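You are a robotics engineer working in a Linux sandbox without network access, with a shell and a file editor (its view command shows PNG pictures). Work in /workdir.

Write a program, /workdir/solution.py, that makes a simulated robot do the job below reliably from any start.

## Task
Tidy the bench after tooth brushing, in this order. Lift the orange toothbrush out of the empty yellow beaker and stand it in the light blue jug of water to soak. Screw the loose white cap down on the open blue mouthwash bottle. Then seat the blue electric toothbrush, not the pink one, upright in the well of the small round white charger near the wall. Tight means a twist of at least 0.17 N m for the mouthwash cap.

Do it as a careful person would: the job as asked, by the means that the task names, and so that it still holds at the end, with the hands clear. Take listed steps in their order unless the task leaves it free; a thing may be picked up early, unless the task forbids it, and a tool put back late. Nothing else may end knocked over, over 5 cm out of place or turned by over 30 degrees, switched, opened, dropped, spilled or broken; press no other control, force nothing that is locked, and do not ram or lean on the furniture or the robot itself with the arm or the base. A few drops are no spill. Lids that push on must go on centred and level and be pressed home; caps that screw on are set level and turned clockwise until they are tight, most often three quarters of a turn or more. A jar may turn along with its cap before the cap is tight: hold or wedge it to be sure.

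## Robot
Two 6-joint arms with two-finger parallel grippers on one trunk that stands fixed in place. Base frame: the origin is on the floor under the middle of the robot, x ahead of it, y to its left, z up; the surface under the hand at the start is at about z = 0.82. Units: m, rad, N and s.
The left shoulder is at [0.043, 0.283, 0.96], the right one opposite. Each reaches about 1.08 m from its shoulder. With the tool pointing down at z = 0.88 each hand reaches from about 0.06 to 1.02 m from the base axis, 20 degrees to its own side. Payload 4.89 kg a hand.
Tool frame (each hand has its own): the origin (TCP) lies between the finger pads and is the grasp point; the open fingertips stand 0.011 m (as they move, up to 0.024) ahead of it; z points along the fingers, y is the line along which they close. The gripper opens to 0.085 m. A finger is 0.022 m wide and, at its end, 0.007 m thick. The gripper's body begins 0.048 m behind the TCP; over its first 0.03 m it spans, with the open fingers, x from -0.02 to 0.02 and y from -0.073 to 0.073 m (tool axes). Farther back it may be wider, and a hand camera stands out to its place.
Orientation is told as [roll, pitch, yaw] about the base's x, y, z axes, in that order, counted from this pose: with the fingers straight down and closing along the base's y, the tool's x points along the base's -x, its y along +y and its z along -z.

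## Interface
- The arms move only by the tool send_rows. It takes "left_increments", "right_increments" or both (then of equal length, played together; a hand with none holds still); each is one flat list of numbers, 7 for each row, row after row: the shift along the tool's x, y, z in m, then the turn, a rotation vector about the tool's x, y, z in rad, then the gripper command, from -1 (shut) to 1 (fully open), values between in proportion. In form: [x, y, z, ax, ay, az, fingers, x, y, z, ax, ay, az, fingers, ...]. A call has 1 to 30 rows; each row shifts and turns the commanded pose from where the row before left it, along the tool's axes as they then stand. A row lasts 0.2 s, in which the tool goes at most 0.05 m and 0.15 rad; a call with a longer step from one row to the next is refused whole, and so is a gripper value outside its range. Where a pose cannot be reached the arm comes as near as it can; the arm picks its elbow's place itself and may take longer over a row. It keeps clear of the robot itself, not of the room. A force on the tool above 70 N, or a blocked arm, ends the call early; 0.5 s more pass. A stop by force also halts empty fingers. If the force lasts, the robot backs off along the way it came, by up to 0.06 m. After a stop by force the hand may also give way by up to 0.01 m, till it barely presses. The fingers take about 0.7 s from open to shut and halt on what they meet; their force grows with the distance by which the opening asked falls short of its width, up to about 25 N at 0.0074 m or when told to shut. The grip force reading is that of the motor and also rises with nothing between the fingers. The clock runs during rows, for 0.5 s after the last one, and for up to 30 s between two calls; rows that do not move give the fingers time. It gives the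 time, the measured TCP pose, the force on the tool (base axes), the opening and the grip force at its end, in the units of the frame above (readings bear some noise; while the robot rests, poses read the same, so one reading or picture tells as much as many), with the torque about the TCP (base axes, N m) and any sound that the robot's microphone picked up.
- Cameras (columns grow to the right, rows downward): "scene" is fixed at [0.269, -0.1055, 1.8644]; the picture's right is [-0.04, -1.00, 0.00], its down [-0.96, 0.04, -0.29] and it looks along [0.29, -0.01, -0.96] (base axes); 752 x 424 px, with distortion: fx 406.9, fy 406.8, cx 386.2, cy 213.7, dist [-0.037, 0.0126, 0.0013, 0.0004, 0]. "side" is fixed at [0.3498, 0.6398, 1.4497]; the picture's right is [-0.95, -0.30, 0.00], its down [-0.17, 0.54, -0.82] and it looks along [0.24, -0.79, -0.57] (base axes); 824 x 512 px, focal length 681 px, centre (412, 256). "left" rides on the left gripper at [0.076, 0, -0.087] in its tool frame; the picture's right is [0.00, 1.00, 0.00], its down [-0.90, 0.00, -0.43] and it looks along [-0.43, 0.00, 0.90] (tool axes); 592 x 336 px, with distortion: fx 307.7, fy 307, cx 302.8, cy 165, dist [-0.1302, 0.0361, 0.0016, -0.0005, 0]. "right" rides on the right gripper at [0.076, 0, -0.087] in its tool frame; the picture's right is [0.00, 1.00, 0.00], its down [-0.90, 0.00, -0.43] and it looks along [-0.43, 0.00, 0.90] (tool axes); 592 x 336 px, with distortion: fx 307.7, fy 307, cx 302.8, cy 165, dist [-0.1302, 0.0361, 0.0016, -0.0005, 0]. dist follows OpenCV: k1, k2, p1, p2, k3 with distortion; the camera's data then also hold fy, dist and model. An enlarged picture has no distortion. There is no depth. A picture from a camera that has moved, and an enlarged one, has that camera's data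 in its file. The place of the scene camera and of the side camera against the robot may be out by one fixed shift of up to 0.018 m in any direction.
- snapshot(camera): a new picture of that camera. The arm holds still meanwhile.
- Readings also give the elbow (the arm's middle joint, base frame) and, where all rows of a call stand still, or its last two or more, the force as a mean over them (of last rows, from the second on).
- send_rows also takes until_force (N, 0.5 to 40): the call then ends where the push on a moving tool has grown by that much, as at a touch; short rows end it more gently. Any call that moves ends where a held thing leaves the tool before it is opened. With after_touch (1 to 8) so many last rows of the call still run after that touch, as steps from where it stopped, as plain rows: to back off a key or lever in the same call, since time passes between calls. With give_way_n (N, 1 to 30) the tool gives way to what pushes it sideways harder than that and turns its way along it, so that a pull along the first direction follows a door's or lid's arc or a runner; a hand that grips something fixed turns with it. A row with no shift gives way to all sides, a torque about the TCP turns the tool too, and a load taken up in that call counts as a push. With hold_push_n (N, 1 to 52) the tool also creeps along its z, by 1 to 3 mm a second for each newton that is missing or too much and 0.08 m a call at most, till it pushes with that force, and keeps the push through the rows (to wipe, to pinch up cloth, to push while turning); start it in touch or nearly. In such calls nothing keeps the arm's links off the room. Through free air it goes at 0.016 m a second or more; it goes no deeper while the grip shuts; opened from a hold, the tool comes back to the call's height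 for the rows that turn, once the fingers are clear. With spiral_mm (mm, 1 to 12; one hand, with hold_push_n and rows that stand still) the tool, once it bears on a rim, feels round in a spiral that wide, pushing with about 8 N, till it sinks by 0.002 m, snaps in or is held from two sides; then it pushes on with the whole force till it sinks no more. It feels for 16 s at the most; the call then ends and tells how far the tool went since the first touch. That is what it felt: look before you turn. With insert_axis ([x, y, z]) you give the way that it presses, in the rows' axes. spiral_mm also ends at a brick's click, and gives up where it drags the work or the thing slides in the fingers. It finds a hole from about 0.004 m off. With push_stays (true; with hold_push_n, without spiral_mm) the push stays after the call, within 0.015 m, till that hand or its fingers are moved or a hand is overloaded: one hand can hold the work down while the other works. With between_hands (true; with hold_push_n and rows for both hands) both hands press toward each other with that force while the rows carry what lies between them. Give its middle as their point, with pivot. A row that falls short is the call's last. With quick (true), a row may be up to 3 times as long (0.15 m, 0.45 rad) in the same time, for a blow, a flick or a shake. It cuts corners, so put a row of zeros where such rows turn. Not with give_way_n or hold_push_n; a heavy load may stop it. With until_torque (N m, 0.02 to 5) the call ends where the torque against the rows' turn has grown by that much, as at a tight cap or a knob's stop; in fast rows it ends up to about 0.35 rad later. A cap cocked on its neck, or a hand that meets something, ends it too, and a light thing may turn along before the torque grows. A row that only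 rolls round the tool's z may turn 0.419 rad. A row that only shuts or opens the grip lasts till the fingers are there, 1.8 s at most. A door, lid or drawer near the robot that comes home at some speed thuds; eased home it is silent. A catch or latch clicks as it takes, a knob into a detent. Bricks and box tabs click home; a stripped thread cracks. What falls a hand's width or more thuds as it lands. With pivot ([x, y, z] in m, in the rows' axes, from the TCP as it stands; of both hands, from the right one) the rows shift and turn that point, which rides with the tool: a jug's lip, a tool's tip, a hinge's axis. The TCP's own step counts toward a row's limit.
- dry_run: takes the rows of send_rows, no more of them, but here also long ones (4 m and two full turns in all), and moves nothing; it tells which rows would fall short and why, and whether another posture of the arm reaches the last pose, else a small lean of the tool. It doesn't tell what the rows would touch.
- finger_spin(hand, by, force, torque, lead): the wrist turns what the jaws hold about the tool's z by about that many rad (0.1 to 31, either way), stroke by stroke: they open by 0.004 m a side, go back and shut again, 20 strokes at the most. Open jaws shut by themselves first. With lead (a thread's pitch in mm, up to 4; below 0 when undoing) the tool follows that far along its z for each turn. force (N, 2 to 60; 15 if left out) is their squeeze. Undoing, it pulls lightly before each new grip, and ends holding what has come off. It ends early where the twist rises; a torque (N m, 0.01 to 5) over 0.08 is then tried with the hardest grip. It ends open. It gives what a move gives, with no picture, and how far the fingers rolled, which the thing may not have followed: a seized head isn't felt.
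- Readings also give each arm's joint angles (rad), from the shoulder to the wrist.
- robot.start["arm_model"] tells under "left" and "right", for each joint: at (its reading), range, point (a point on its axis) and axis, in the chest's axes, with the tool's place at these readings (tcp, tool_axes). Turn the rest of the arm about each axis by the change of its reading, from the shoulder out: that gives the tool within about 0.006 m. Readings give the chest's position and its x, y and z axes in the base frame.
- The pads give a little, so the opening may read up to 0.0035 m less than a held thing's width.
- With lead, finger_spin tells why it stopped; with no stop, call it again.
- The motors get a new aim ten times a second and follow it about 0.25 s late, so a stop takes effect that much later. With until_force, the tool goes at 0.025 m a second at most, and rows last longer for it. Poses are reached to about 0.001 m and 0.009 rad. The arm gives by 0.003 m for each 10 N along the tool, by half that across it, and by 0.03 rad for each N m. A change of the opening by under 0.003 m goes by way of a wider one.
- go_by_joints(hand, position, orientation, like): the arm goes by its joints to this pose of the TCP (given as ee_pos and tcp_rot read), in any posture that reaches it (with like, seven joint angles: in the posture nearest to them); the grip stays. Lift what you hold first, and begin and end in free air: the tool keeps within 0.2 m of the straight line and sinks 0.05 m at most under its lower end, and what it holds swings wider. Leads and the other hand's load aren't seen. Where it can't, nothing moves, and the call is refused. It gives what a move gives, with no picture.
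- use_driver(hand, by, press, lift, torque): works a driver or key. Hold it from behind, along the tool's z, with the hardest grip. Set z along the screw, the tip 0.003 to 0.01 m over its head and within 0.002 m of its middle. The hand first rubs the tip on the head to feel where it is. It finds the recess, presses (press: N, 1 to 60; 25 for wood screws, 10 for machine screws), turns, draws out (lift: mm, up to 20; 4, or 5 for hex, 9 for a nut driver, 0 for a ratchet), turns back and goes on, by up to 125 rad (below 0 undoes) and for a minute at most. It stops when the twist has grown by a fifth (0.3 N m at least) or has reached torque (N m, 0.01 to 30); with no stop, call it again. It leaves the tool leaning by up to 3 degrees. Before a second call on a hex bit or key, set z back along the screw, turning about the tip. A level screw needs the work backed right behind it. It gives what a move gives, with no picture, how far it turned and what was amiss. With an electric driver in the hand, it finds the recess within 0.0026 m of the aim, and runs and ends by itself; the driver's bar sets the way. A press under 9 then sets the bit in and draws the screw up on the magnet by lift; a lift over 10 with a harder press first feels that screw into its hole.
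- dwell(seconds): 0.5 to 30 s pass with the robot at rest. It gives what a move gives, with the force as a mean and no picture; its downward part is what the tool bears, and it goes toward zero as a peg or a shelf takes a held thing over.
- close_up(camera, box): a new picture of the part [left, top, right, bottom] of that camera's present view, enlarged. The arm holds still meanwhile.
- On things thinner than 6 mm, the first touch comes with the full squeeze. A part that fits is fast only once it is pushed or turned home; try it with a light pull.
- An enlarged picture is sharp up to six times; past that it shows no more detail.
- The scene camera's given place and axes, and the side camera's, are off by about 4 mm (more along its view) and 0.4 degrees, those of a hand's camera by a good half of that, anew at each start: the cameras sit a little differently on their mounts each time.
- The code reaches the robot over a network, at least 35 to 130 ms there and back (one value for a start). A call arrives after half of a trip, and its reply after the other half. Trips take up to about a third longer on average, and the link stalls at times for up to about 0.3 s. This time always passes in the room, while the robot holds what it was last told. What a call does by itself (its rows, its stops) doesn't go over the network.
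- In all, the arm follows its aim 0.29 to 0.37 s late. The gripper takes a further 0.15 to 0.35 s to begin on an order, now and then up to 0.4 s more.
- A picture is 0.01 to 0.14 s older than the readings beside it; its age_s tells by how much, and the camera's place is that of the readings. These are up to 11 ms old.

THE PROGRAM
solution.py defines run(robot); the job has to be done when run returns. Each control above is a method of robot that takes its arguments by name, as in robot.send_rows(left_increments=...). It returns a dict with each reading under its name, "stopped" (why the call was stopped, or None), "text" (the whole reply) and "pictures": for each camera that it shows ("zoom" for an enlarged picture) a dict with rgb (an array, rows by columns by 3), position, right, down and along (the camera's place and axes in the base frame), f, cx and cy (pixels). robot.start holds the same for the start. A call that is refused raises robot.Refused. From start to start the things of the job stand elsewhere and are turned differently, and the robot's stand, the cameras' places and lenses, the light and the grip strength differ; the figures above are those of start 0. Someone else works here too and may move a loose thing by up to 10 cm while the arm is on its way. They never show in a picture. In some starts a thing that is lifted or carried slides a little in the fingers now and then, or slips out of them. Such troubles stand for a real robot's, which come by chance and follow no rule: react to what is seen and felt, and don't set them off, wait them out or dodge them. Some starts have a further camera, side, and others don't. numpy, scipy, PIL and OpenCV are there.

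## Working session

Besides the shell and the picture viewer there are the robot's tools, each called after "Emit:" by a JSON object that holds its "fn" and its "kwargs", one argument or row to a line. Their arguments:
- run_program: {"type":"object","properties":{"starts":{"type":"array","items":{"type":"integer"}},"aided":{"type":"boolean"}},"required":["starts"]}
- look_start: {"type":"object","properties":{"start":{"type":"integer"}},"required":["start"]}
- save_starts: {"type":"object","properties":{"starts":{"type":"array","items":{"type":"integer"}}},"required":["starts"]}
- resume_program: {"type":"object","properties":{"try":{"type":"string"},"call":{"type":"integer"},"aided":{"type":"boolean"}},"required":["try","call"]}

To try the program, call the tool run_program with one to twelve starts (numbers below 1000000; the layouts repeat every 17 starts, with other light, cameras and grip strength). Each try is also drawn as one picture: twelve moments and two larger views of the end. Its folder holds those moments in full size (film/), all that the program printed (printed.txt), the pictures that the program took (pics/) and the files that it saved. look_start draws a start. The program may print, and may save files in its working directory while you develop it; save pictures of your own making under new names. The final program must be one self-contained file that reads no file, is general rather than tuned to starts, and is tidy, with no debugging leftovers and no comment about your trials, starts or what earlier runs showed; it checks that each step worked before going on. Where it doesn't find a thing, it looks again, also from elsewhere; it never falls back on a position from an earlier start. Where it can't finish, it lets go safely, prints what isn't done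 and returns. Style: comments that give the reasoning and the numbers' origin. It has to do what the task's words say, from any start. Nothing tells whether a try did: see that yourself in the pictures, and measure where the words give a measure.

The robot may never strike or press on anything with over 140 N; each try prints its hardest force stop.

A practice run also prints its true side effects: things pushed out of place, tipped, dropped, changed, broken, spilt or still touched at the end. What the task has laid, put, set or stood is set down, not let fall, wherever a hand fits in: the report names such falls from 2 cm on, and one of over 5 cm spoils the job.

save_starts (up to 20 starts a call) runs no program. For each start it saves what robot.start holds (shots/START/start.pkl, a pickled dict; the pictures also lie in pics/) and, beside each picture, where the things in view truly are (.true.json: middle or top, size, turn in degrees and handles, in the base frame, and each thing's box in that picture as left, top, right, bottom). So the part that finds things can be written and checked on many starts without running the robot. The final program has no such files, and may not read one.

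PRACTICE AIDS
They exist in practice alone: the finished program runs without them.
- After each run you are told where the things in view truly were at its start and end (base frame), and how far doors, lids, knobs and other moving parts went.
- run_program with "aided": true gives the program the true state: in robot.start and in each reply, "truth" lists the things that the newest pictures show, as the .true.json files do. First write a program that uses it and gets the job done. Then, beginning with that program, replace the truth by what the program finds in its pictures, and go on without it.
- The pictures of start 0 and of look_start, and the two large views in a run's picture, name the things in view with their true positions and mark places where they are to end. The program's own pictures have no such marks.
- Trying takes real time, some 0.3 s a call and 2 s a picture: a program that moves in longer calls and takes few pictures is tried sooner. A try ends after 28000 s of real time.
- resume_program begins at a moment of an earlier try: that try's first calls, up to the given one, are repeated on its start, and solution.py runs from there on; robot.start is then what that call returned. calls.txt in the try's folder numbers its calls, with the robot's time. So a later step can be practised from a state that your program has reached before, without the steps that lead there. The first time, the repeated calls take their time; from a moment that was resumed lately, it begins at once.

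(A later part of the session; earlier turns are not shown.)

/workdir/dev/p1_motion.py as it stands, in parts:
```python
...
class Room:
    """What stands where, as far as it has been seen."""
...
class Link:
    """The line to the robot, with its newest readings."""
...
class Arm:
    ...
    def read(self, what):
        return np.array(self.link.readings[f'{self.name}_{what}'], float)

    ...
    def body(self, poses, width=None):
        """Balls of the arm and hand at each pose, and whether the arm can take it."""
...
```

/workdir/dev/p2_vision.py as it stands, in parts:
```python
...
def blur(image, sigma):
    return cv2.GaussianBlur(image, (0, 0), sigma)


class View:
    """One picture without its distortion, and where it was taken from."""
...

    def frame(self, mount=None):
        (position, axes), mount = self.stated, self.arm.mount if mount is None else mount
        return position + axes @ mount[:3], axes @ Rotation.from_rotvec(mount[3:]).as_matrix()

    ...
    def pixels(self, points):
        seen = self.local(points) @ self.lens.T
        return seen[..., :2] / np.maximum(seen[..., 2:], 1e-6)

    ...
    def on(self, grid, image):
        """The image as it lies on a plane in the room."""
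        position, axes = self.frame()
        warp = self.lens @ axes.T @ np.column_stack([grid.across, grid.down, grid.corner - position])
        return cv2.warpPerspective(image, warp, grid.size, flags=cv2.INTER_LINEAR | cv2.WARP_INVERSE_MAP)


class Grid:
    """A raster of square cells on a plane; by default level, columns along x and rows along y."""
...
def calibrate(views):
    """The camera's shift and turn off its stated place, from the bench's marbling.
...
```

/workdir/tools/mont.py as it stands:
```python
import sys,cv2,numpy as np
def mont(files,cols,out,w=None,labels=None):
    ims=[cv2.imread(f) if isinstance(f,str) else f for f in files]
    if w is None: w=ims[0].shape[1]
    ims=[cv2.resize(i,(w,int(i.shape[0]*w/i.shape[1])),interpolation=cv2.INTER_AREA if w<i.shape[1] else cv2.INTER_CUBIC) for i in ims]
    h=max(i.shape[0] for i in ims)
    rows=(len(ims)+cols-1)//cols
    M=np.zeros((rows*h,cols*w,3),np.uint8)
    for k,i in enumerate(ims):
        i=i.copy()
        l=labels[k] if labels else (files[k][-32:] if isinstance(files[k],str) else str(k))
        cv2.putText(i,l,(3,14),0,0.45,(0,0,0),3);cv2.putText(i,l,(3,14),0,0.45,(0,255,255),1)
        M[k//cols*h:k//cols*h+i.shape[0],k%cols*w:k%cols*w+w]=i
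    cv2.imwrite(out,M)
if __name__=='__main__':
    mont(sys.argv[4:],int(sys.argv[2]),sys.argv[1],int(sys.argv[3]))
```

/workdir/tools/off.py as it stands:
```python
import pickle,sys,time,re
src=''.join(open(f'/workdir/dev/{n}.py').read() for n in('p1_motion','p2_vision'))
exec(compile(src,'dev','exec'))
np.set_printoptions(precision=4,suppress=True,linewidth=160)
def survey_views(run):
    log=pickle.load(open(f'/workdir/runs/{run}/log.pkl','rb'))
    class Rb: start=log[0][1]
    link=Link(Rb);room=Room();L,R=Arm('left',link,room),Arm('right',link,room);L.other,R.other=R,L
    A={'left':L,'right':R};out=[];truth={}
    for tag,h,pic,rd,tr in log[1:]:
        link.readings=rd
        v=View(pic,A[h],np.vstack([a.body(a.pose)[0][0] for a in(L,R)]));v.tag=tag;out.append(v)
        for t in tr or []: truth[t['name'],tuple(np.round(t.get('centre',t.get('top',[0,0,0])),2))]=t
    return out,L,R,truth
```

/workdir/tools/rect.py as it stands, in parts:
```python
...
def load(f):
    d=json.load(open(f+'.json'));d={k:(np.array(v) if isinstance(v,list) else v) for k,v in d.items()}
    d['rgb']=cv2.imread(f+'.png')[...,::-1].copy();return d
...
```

View /workdir/out/a.png

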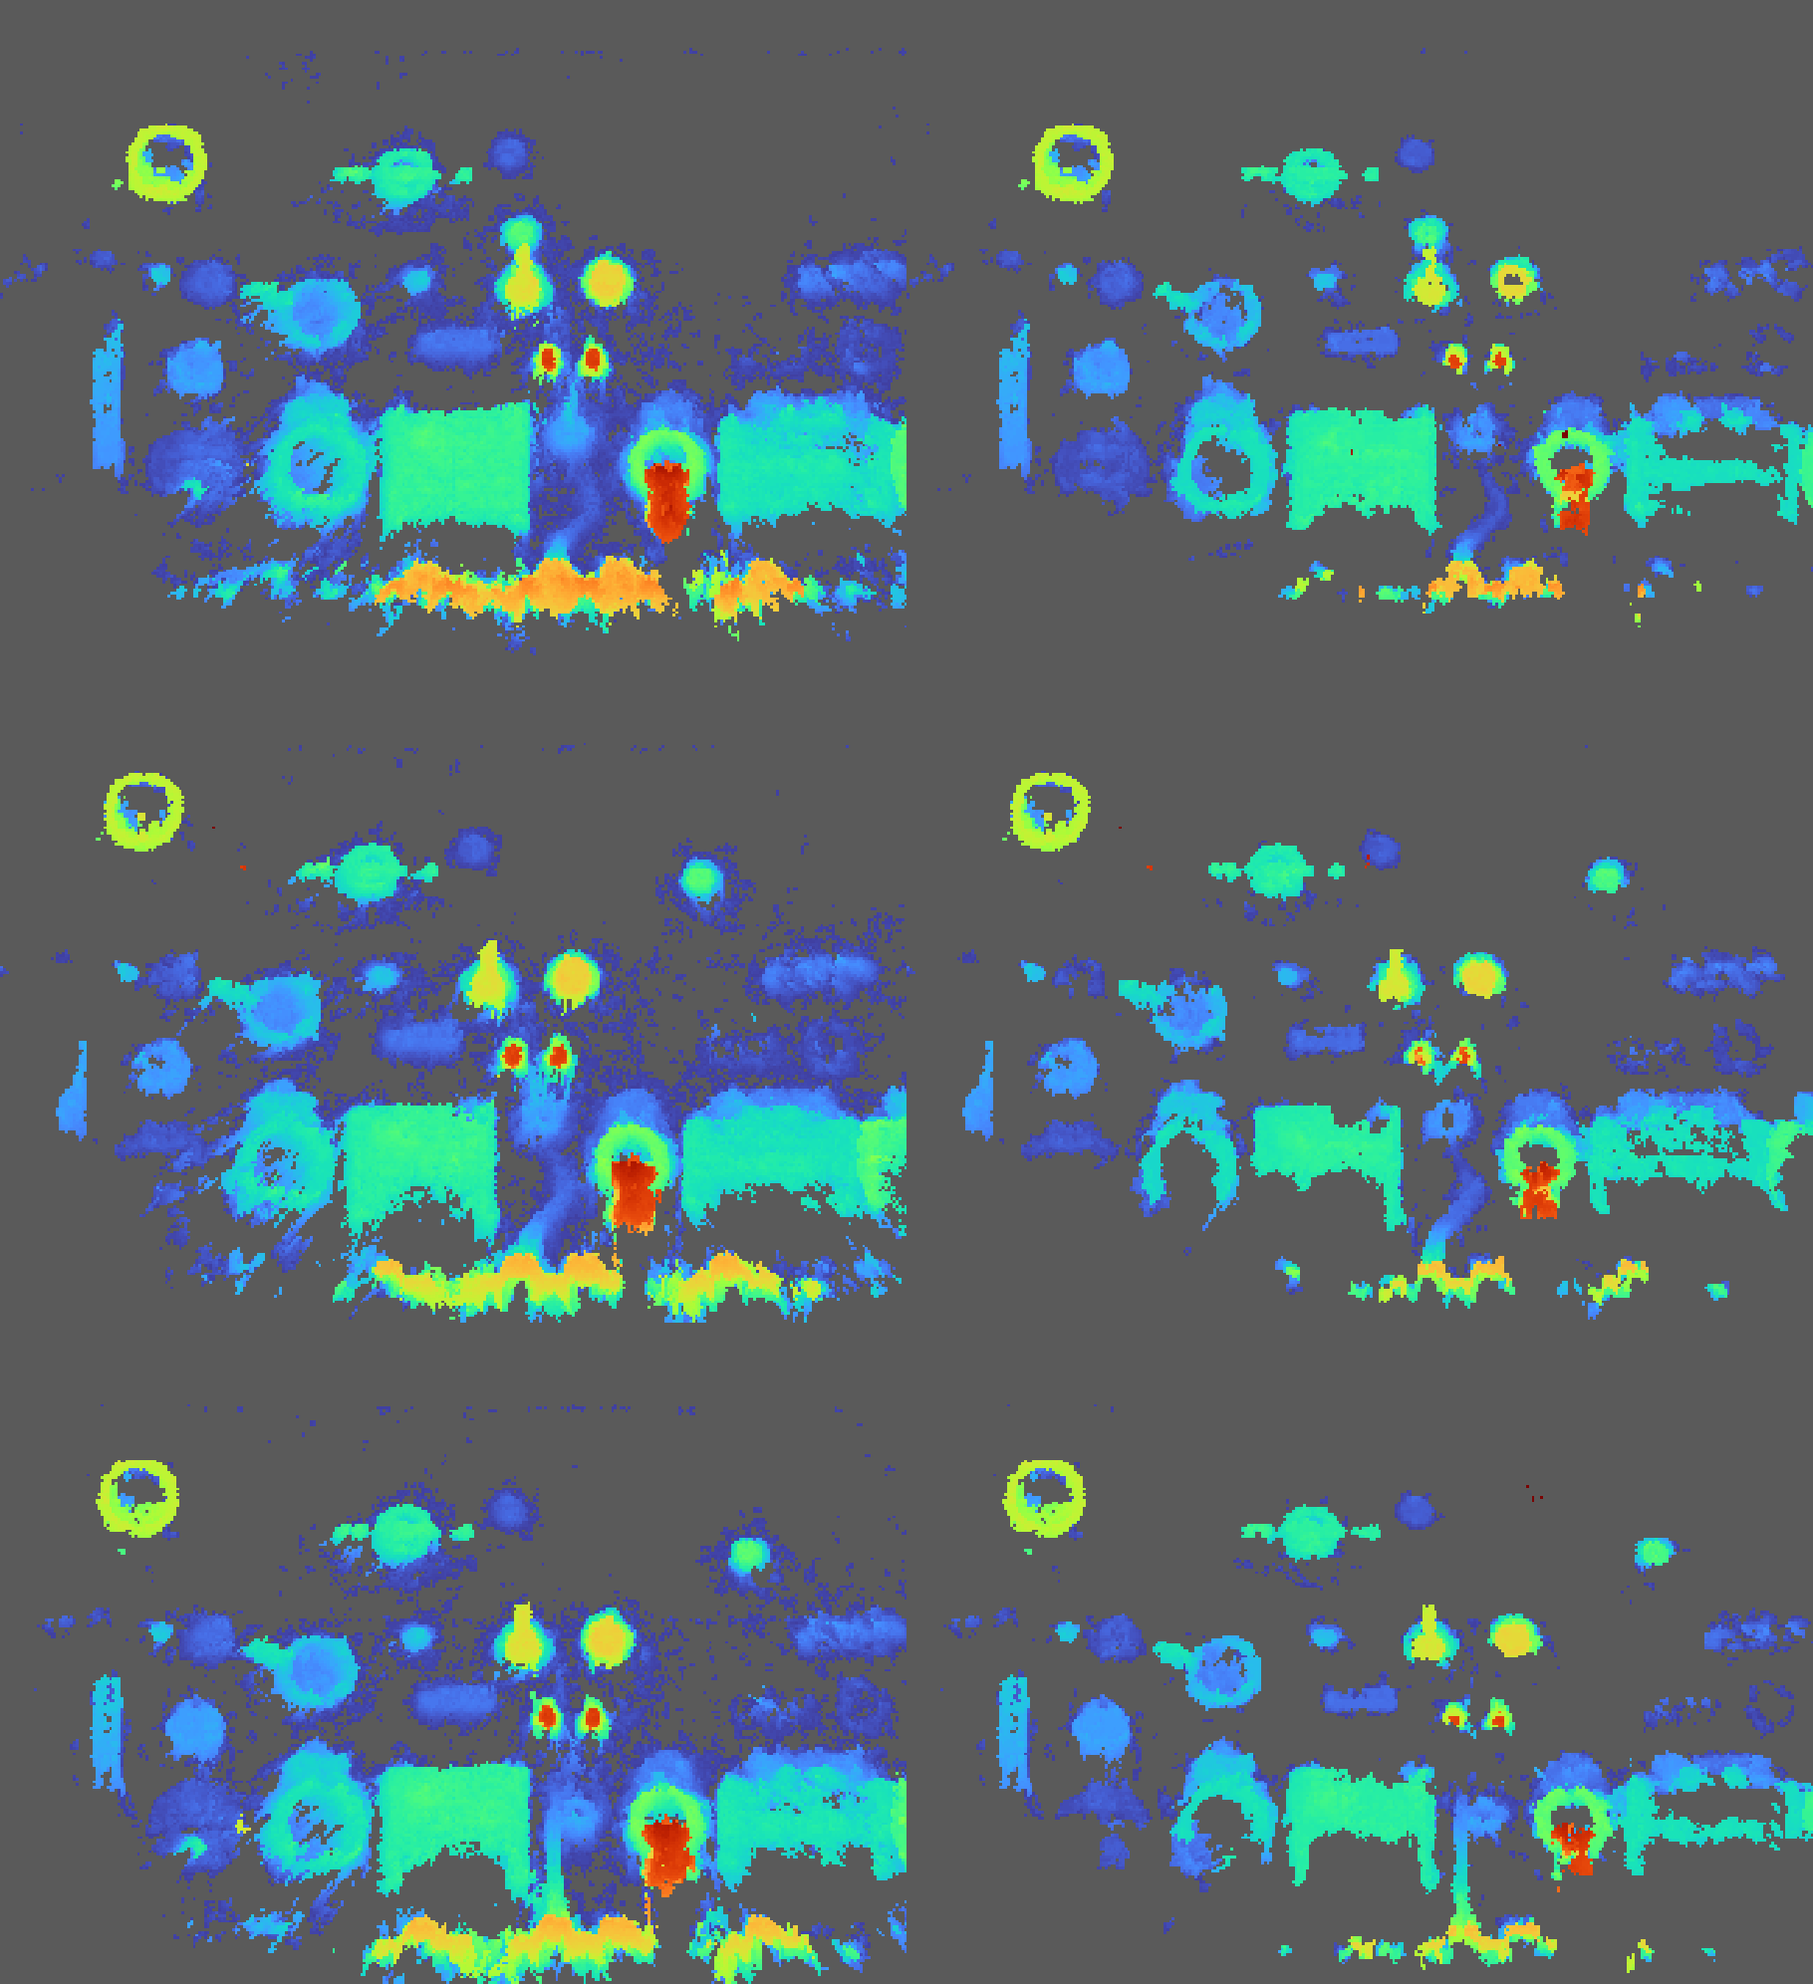

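```bash
cd /workdir
cat > /tmp/t4.py <<'E'
exec(open('/workdir/tools/off.py').read())
import glob,json
def hsv(rgb): return cv2.cvtColor(rgb.astype(np.float32),cv2.COLOR_RGB2HSV)
# colour statistics from start pictures, using truth
out={}
for s in range(17):
    st=pickle.load(open(f'shots/{s}/start.pkl','rb'))
    class Rb: start=st
    link=Link(Rb);room=Room();L,R=Arm('left',link,room),Arm('right',link,room);L.other,R.other=R,L
    T=[t for f in glob.glob(f'shots/{s}/pics/*.true.json') for t in (lambda j:j if isinstance(j,list) else j.get('things',j))(json.load(open(f)))]
    for a in(L,R):
        v=View(st['pictures'][a.name],a,a.body(a.pose)[0][0])
        px=v.rgb[v.clear>0];b=px.sum(1);tint=np.median(px[b>np.percentile(b,60)],0);H=hsv(v.rgb/tint)
        for t in T:
            n=t['name'];c=t.get('centre')
            if c is None: continue
            if n=='toothbrush': P=np.array(c)+np.array([[0,d,0] for d in(.045,.055,.065,.075)])
            elif n=='electric toothbrush': P=np.array([[c[0],c[1],z] for z in(.85,.87,.89,.94)]);n+=str(round(c[1]-[u for u in T if u['name']=='beaker'][0]['centre'][1],2))
            elif n=='mouthwash bottle': P=np.array([[c[0],c[1],z] for z in(.88,.89,.9,.895)]);n+=str(c[2])
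            elif n in('water jug','beaker','comb','hand soap pump','makeup sponge','wax pot','towel tongs'): P=np.array(c)+np.array([[0,0,.0],[.004,0,0],[0,.004,0],[0,-.004,0]])
            else: continue
            q=v.pixels(P).round().astype(int)
            if (q<0).any() or (q>=[592,336]).any() or not v.clear[q[:,1],q[:,0]].all(): continue
            out.setdefault(n,{})[s,a.name]=np.median(H[q[:,1],q[:,0]],0)
for n,d in out.items():
    A=np.array(list(d.values()));print(n,len(A));print('   h',np.sort(A[:,0]).round().astype(int));print('   s',np.percentile(A[:,1],[0,20,50,80,100]).round(2),'v',np.percentile(A[:,2],[0,20,50,80,100]).round(2))
E
python3 /tmp/t4.py
```

```text
Traceback (most recent call last):
  File "/tmp/t4.py", line 18, in <module>
    elif n=='electric toothbrush': P=np.array([[c[0],c[1],z] for z in(.85,.87,.89,.94)]);n+=str(round(c[1]-[u for u in T if u['name']=='beaker'][0]['centre'][1],2))
                                                                                                           ~~~~~~~~~~~~~~~~~~~~~~~~~~~~~~~~~~~~~^^^
IndexError: list index out of range
```

```bash
cd /workdir; sed -i "s/n+=str(round(c\[1\]-\[u for u in T if u\['name'\]=='beaker'\]\[0\]\['centre'\]\[1\],2))/n+=' blue' if round(c[1]*1000)%10==0 else ' pink'/" /tmp/t4.py; python3 /tmp/t4.py
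```

```text
mouthwash bottle0.874 9
   h [191 193 194 194 194 195 195 195 196]
   s [0.44 0.45 0.49 0.51 0.85] v [0.17 0.76 0.92 0.97 1.  ]
electric toothbrush blue 16
   h [212 212 212 212 212 212 213 213 214 214 214 215 216 217 222 222]
   s [0.07 0.23 0.37 0.39 0.43] v [0.68 0.74 0.8  0.88 1.1 ]
hand soap pump 19
   h [35 35 36 36 36 36 36 36 36 37 37 37 37 37 37 37 37 37 37]
   s [0.29 0.34 0.35 0.37 0.4 ] v [0.61 0.9  0.96 0.97 1.03]
mouthwash bottle0.904 22
   h [171 172 172 173 173 173 174 175 175 175 175 175 175 176 176 176 177 177 178 178 178 181]
   s [0.42 0.44 0.45 0.46 0.48] v [0.72 0.77 0.82 0.9  0.96]
electric toothbrush pink 5
   h [  2   5 179 183 351]
   s [0.17 0.19 0.19 0.21 0.21] v [0.75 0.85 0.88 0.89 0.91]
wax pot 14
   h [42 42 42 42 42 42 42 42 43 43 43 44 44 44]
   s [0.41 0.42 0.43 0.45 0.46] v [0.54 0.64 0.74 0.79 0.91]
makeup sponge 4
   h [13 14 14 15]
   s [0.26 0.27 0.28 0.29 0.31] v [0.98 1.04 1.09 1.13 1.19]
comb 3
   h [32 33 33]
   s [0.45 0.46 0.48 0.49 0.49] v [0.54 0.56 0.6  0.63 0.65]
toothbrush 15
   h [29 29 30 30 30 30 30 30 31 31 31 31 32 32 36]
   s [0.59 0.67 0.71 0.74 0.76] v [0.93 1.11 1.13 1.15 1.18]
beaker 15
   h [31 32 35 35 37 40 43 45 45 45 48 50 50 51 52]
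   s [0.48 0.58 0.7  0.76 0.96] v [0.26 0.31 0.53 0.77 1.16]
water jug 5
   h [199 203 207 208 208]
   s [0.22 0.23 0.26 0.36 0.37] v [0.36 0.37 0.4  0.61 0.89]
```

```bash
cd /workdir; python3 - <<'E'
s=open('dev/p2_vision.py').read()
s=s.replace('''    def frame(self, mount=None):''','''    def hsv(self):
        """Hue in degrees, saturation and brightness, all counted from the bench's own colour."""
        return cv2.split(cv2.cvtColor(blur(self.rgb, 0.7) / self.arm.tint, cv2.COLOR_RGB2HSV))

    def shows(self, colour):
        """How well each pixel matches a colour, from 0 to 1, with soft edges."""
        (hue, saturation, _), (middle, spread, least) = self.hsv(), colour
        off = np.abs((hue - middle + 180) % 360 - 180)
        return ((spread - off) / 4 + 0.5).clip(0, 1) * ((saturation - least) / 0.12 + 0.5).clip(0, 1) * self.clear

    def frame(self, mount=None):''')
s+='''

def bench_tint(views):
    """The bench's colour in this camera and light. It fills the brighter part of a survey picture."""
    pixels = np.vstack([view.rgb[view.clear > 0][::7] for view in views])
    return np.median(pixels[pixels.sum(1) > np.percentile(pixels.sum(1), 60)], 0)


def overlay(views, grid, images):
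    """The mean of the images as laid on a plane: what is on that plane comes out sharp."""
    weights = [view.on(grid, view.clear) for view in views]
    total = sum(weight * view.on(grid, image) for weight, view, image in zip(weights, views, images))
    return total / np.maximum(sum(weights), 1e-3), sum(weights)
'''
open('dev/p2_vision.py','w').write(s)
s=open('tools/off.py').read()
s=s.replace("    return out,L,R,truth","""    for a in(L,R):
        vs=[v for v in out if v.arm is a and v.tag=='cal'];fr=[v for v in out if v.arm is a and v.tag=='front']
        a.mount=calibrate(vs+fr[1:-1:(4 if a is L else 2)]);a.tint=bench_tint(fr)
    return out,L,R,truth""")
open('tools/off.py','w').write(s)
E
cat > /tmp/t5.py <<'E'
exec(open('/workdir/tools/off.py').read())
rows=[]
for run in('008_start0','008_start4','008_start15'):
    V,L,R,T=survey_views(run);V=V[:7]+V[7:18:2]+V[18:20]+V[20::2]
    g=lambda n,f=lambda t:True:[t for (k,_),t in T.items() if k==n and f(t)][0]
    cap=np.array(g('mouthwash cap',lambda t:t['centre'][2]<.9)['centre']);ch=np.array(g('toothbrush charger well')['top']);bo=np.array(g('mouthwash bottle',lambda t:t['centre'][2]<.89)['centre'])
    ims=[]
    for c,z in((cap,.838),(ch,.86),(bo,.928)):
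        G=Grid([*c[:2],z],.06,.0005)
        im=np.dstack([overlay(V,G,[v.rgb[...,k]/v.arm.tint[k] for v in V])[0] for k in(2,1,0)]);ims.append(im*200)
    for col,z in(((194,10,.3),.87),((214,9,.22),.9),((203,11,.15),.97),((29,7,.52),.914)):
        G=Grid([.65,0,z],(.45,.65),.002);m,n=overlay(V,G,[v.shows(col) for v in V]);m=cv2.resize((m*n/(n+.5)).T,(348,241),interpolation=cv2.INTER_AREA);ims.append(np.dstack([m*255]*3)+[30,0,0])
    rows.append(np.hstack(ims))
cv2.imwrite('/workdir/out/a.png',np.vstack(rows).clip(0,255).astype(np.uint8))
E
python3 /tmp/t5.py
```

```text
   calibrate 1371 [ 0.3 -0.2 -1.3 -1.5  0.1  2.5] 0.11
   calibrate 498 [ 2.1  1.2 -2.1  2.2  2.4  7.2] 0.04
   calibrate 1242 [ 1.9 -0.8  5.7  1.6 -1.8 -1. ] 0.07
   calibrate 519 [-0.7  0.2 -1.4  0.7 -0.1  0.6] 0.08
   calibrate 1266 [ 0.2 -1.4  1.3  0.2 -1.1  1.6] 0.07
   calibrate 517 [ 2.2 -1.5 -1.8  1.6  3.   1. ] 0.06
```

View /workdir/out/a.png

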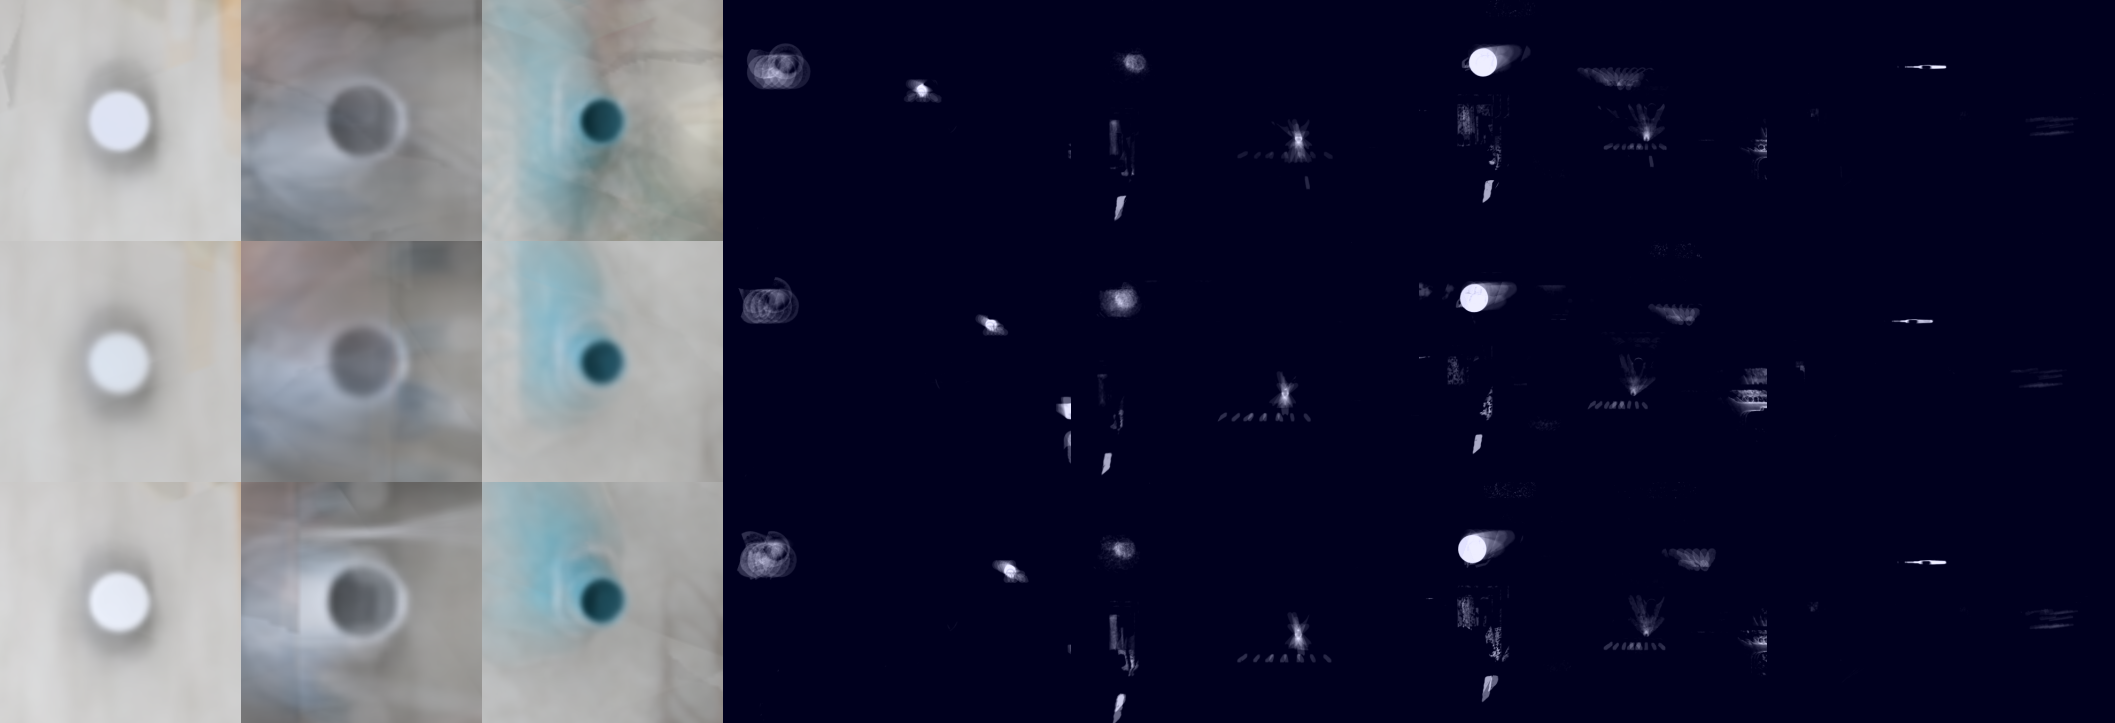

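```bash
cd /workdir; grep -E "^(cap|over|touch|stroke|  regrip)|'mouthwash cap'" runs/007_start26/printed.txt | cut -c1-150 | head -32; ls runs/007_start26/pics | grep png | tr '\n' ' '; python3 tools/mont.py out/m.png 3 592 $(ls runs/007_start26/pics/*_{right,left}.png | grep -v 000_)
```

```text
touch [ 0.4766 -0.4889  0.9926  1.5729  0.686 ] w 0.0116 36.0 F [-0.6  0.2  1.2] T [0.04 0.01 0.01] t 34.9
cap [0.4702 0.0801 0.8486 1.576  0.    ] w 0.0296 35.3 F [ 0.2 -0.8 -0.1] T [ 0.02 -0.02 -0.02] t 57.5
       {'name': 'mouthwash cap', 'centre': [0.47, 0.078, 0.86], 'yaw': -91.0, 'tilt': 0, 'foot_top_z': [0.851, 0.869]}
over [0.4607 0.2493 0.9614 2.273  0.003 ] w 0.0296 35.8 F [-0.2 -0.7 -0.9] T [-0.01 -0.01 -0.02] t 65.0
touch [0.4596 0.25   0.9567 2.273  0.003 ] w 0.0296 35.8 F [ 0.4 -0.3  1.3] T [-0.03  0.02  0.  ] t 67.4
       {'name': 'mouthwash cap', 'centre': [0.46, 0.25, 0.937], 'yaw': -50.0, 'tilt': 0, 'foot_top_z': [0.928, 0.946]}
stroke 0 [0.4604 0.2495 0.9489 0.876  0.    ] w 0.0296 36.3 F [ 0.6 -1.   0.5] T [-0.04 -0.02 -0.02] t 70.2
       {'name': 'mouthwash cap', 'centre': [0.46, 0.25, 0.929], 'yaw': -130.0, 'tilt': 0, 'foot_top_z': [0.92, 0.938]}
  regrip [ 0.4595  0.2508  0.95    2.265  -0.    ] w 0.0291 35.6 F [-0.6  0.1  0.6] T [0.02 0.03 0.03] t 77.0
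stroke 1 [0.461  0.2503 0.949  0.874  0.007 ] w 0.0291 35.9 F [3.6 0.1 5.4] T [-0.01 -0.04  0.  ] t 79.4
       {'name': 'mouthwash cap', 'centre': [0.46, 0.249, 0.925], 'yaw': 150.0, 'tilt': 0, 'foot_top_z': [0.916, 0.934]}
  regrip [0.4596 0.2502 0.9466 2.267  0.002 ] w 0.0295 36.2 F [1.6 0.7 1. ] T [-0.02 -0.02  0.01] t 87.2
stroke 2 [0.461  0.2502 0.9455 0.872  0.002 ] w 0.0295 36.2 F [ 4.4 -0.6  5. ] T [ 0.02 -0.21  0.05] t 89.6
       {'name': 'mouthwash cap', 'centre': [0.46, 0.249, 0.924], 'yaw': 70.0, 'tilt': 0, 'foot_top_z': [0.915, 0.933]}
  regrip [0.4597 0.2507 0.9429 2.271  0.002 ] w 0.0296 36.1 F [-0.9 -0.9  0.2] T [-0.03  0.01  0.01] t 97.1
stroke 3 [0.4613 0.2508 0.9422 0.871  0.    ] w 0.0296 35.5 F [ 3.7 -0.1  5.1] T [ 0.14 -0.12  0.08] t 99.5
       {'name': 'mouthwash cap', 'centre': [0.46, 0.249, 0.923], 'yaw': -10.0, 'tilt': 0, 'foot_top_z': [0.914, 0.932]}
  regrip [ 0.4587  0.2515  0.9404  2.267  -0.005 ] w 0.0298 36.0 F [1.  0.3 0.2] T [0.04 0.   0.03] t 106.9
stroke 4 [ 0.4592  0.2517  0.9402  1.885  -0.004 ] w 0.0298 35.6 F [0.5 1.  0.3] T [-0.02 -0.01 -0.29] t 108.4
       {'name': 'mouthwash cap', 'centre': [0.46, 0.249, 0.923], 'yaw': -31.0, 'tilt': 0, 'foot_top_z': [0.914, 0.932]}
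       {'name': 'mouthwash cap', 'centre': [0.46, 0.249, 0.923], 'yaw': -32.0, 'tilt': 0, 'foot_top_z': [0.914, 0.932]}
over [ 0.9193  0.1779  1.0094 -0.612   0.838 ] w 0.0267 35.0 F [-0.3  0.5 -1. ] T [ 0.02  0.   -0.03] t 136.4
touch [ 0.9186  0.1783  0.9756 -0.612   0.843 ] w 0.0267 36.3 F [0.  0.9 0.6] T [-0.01 -0.01  0.  ] t 143.7
000_left.png 000_right.png 000_scene.png 000_side.png 008_scene.png 010_scene.png 012_scene.png 014_scene.png 016_scene.png 018_scene.png 020_scene.png 022_scene.png 024_scene.png 026_scene.png 028_scene.png 029_right.png 033_scene.png 036_scene.png 037_right.png 042_scene.png 050_right.png 051_scene.png 057_right.png 059_scene.png 060_right.png 062_scene.png 068_scene.png 074_scene.png 080_scene.png 086_scene.png 087_right.png 090_scene.png 100_left.png 102_scene.png 105_left.png 106_scene.png 108_scene.png 111_scene.png 112_left.png 
```

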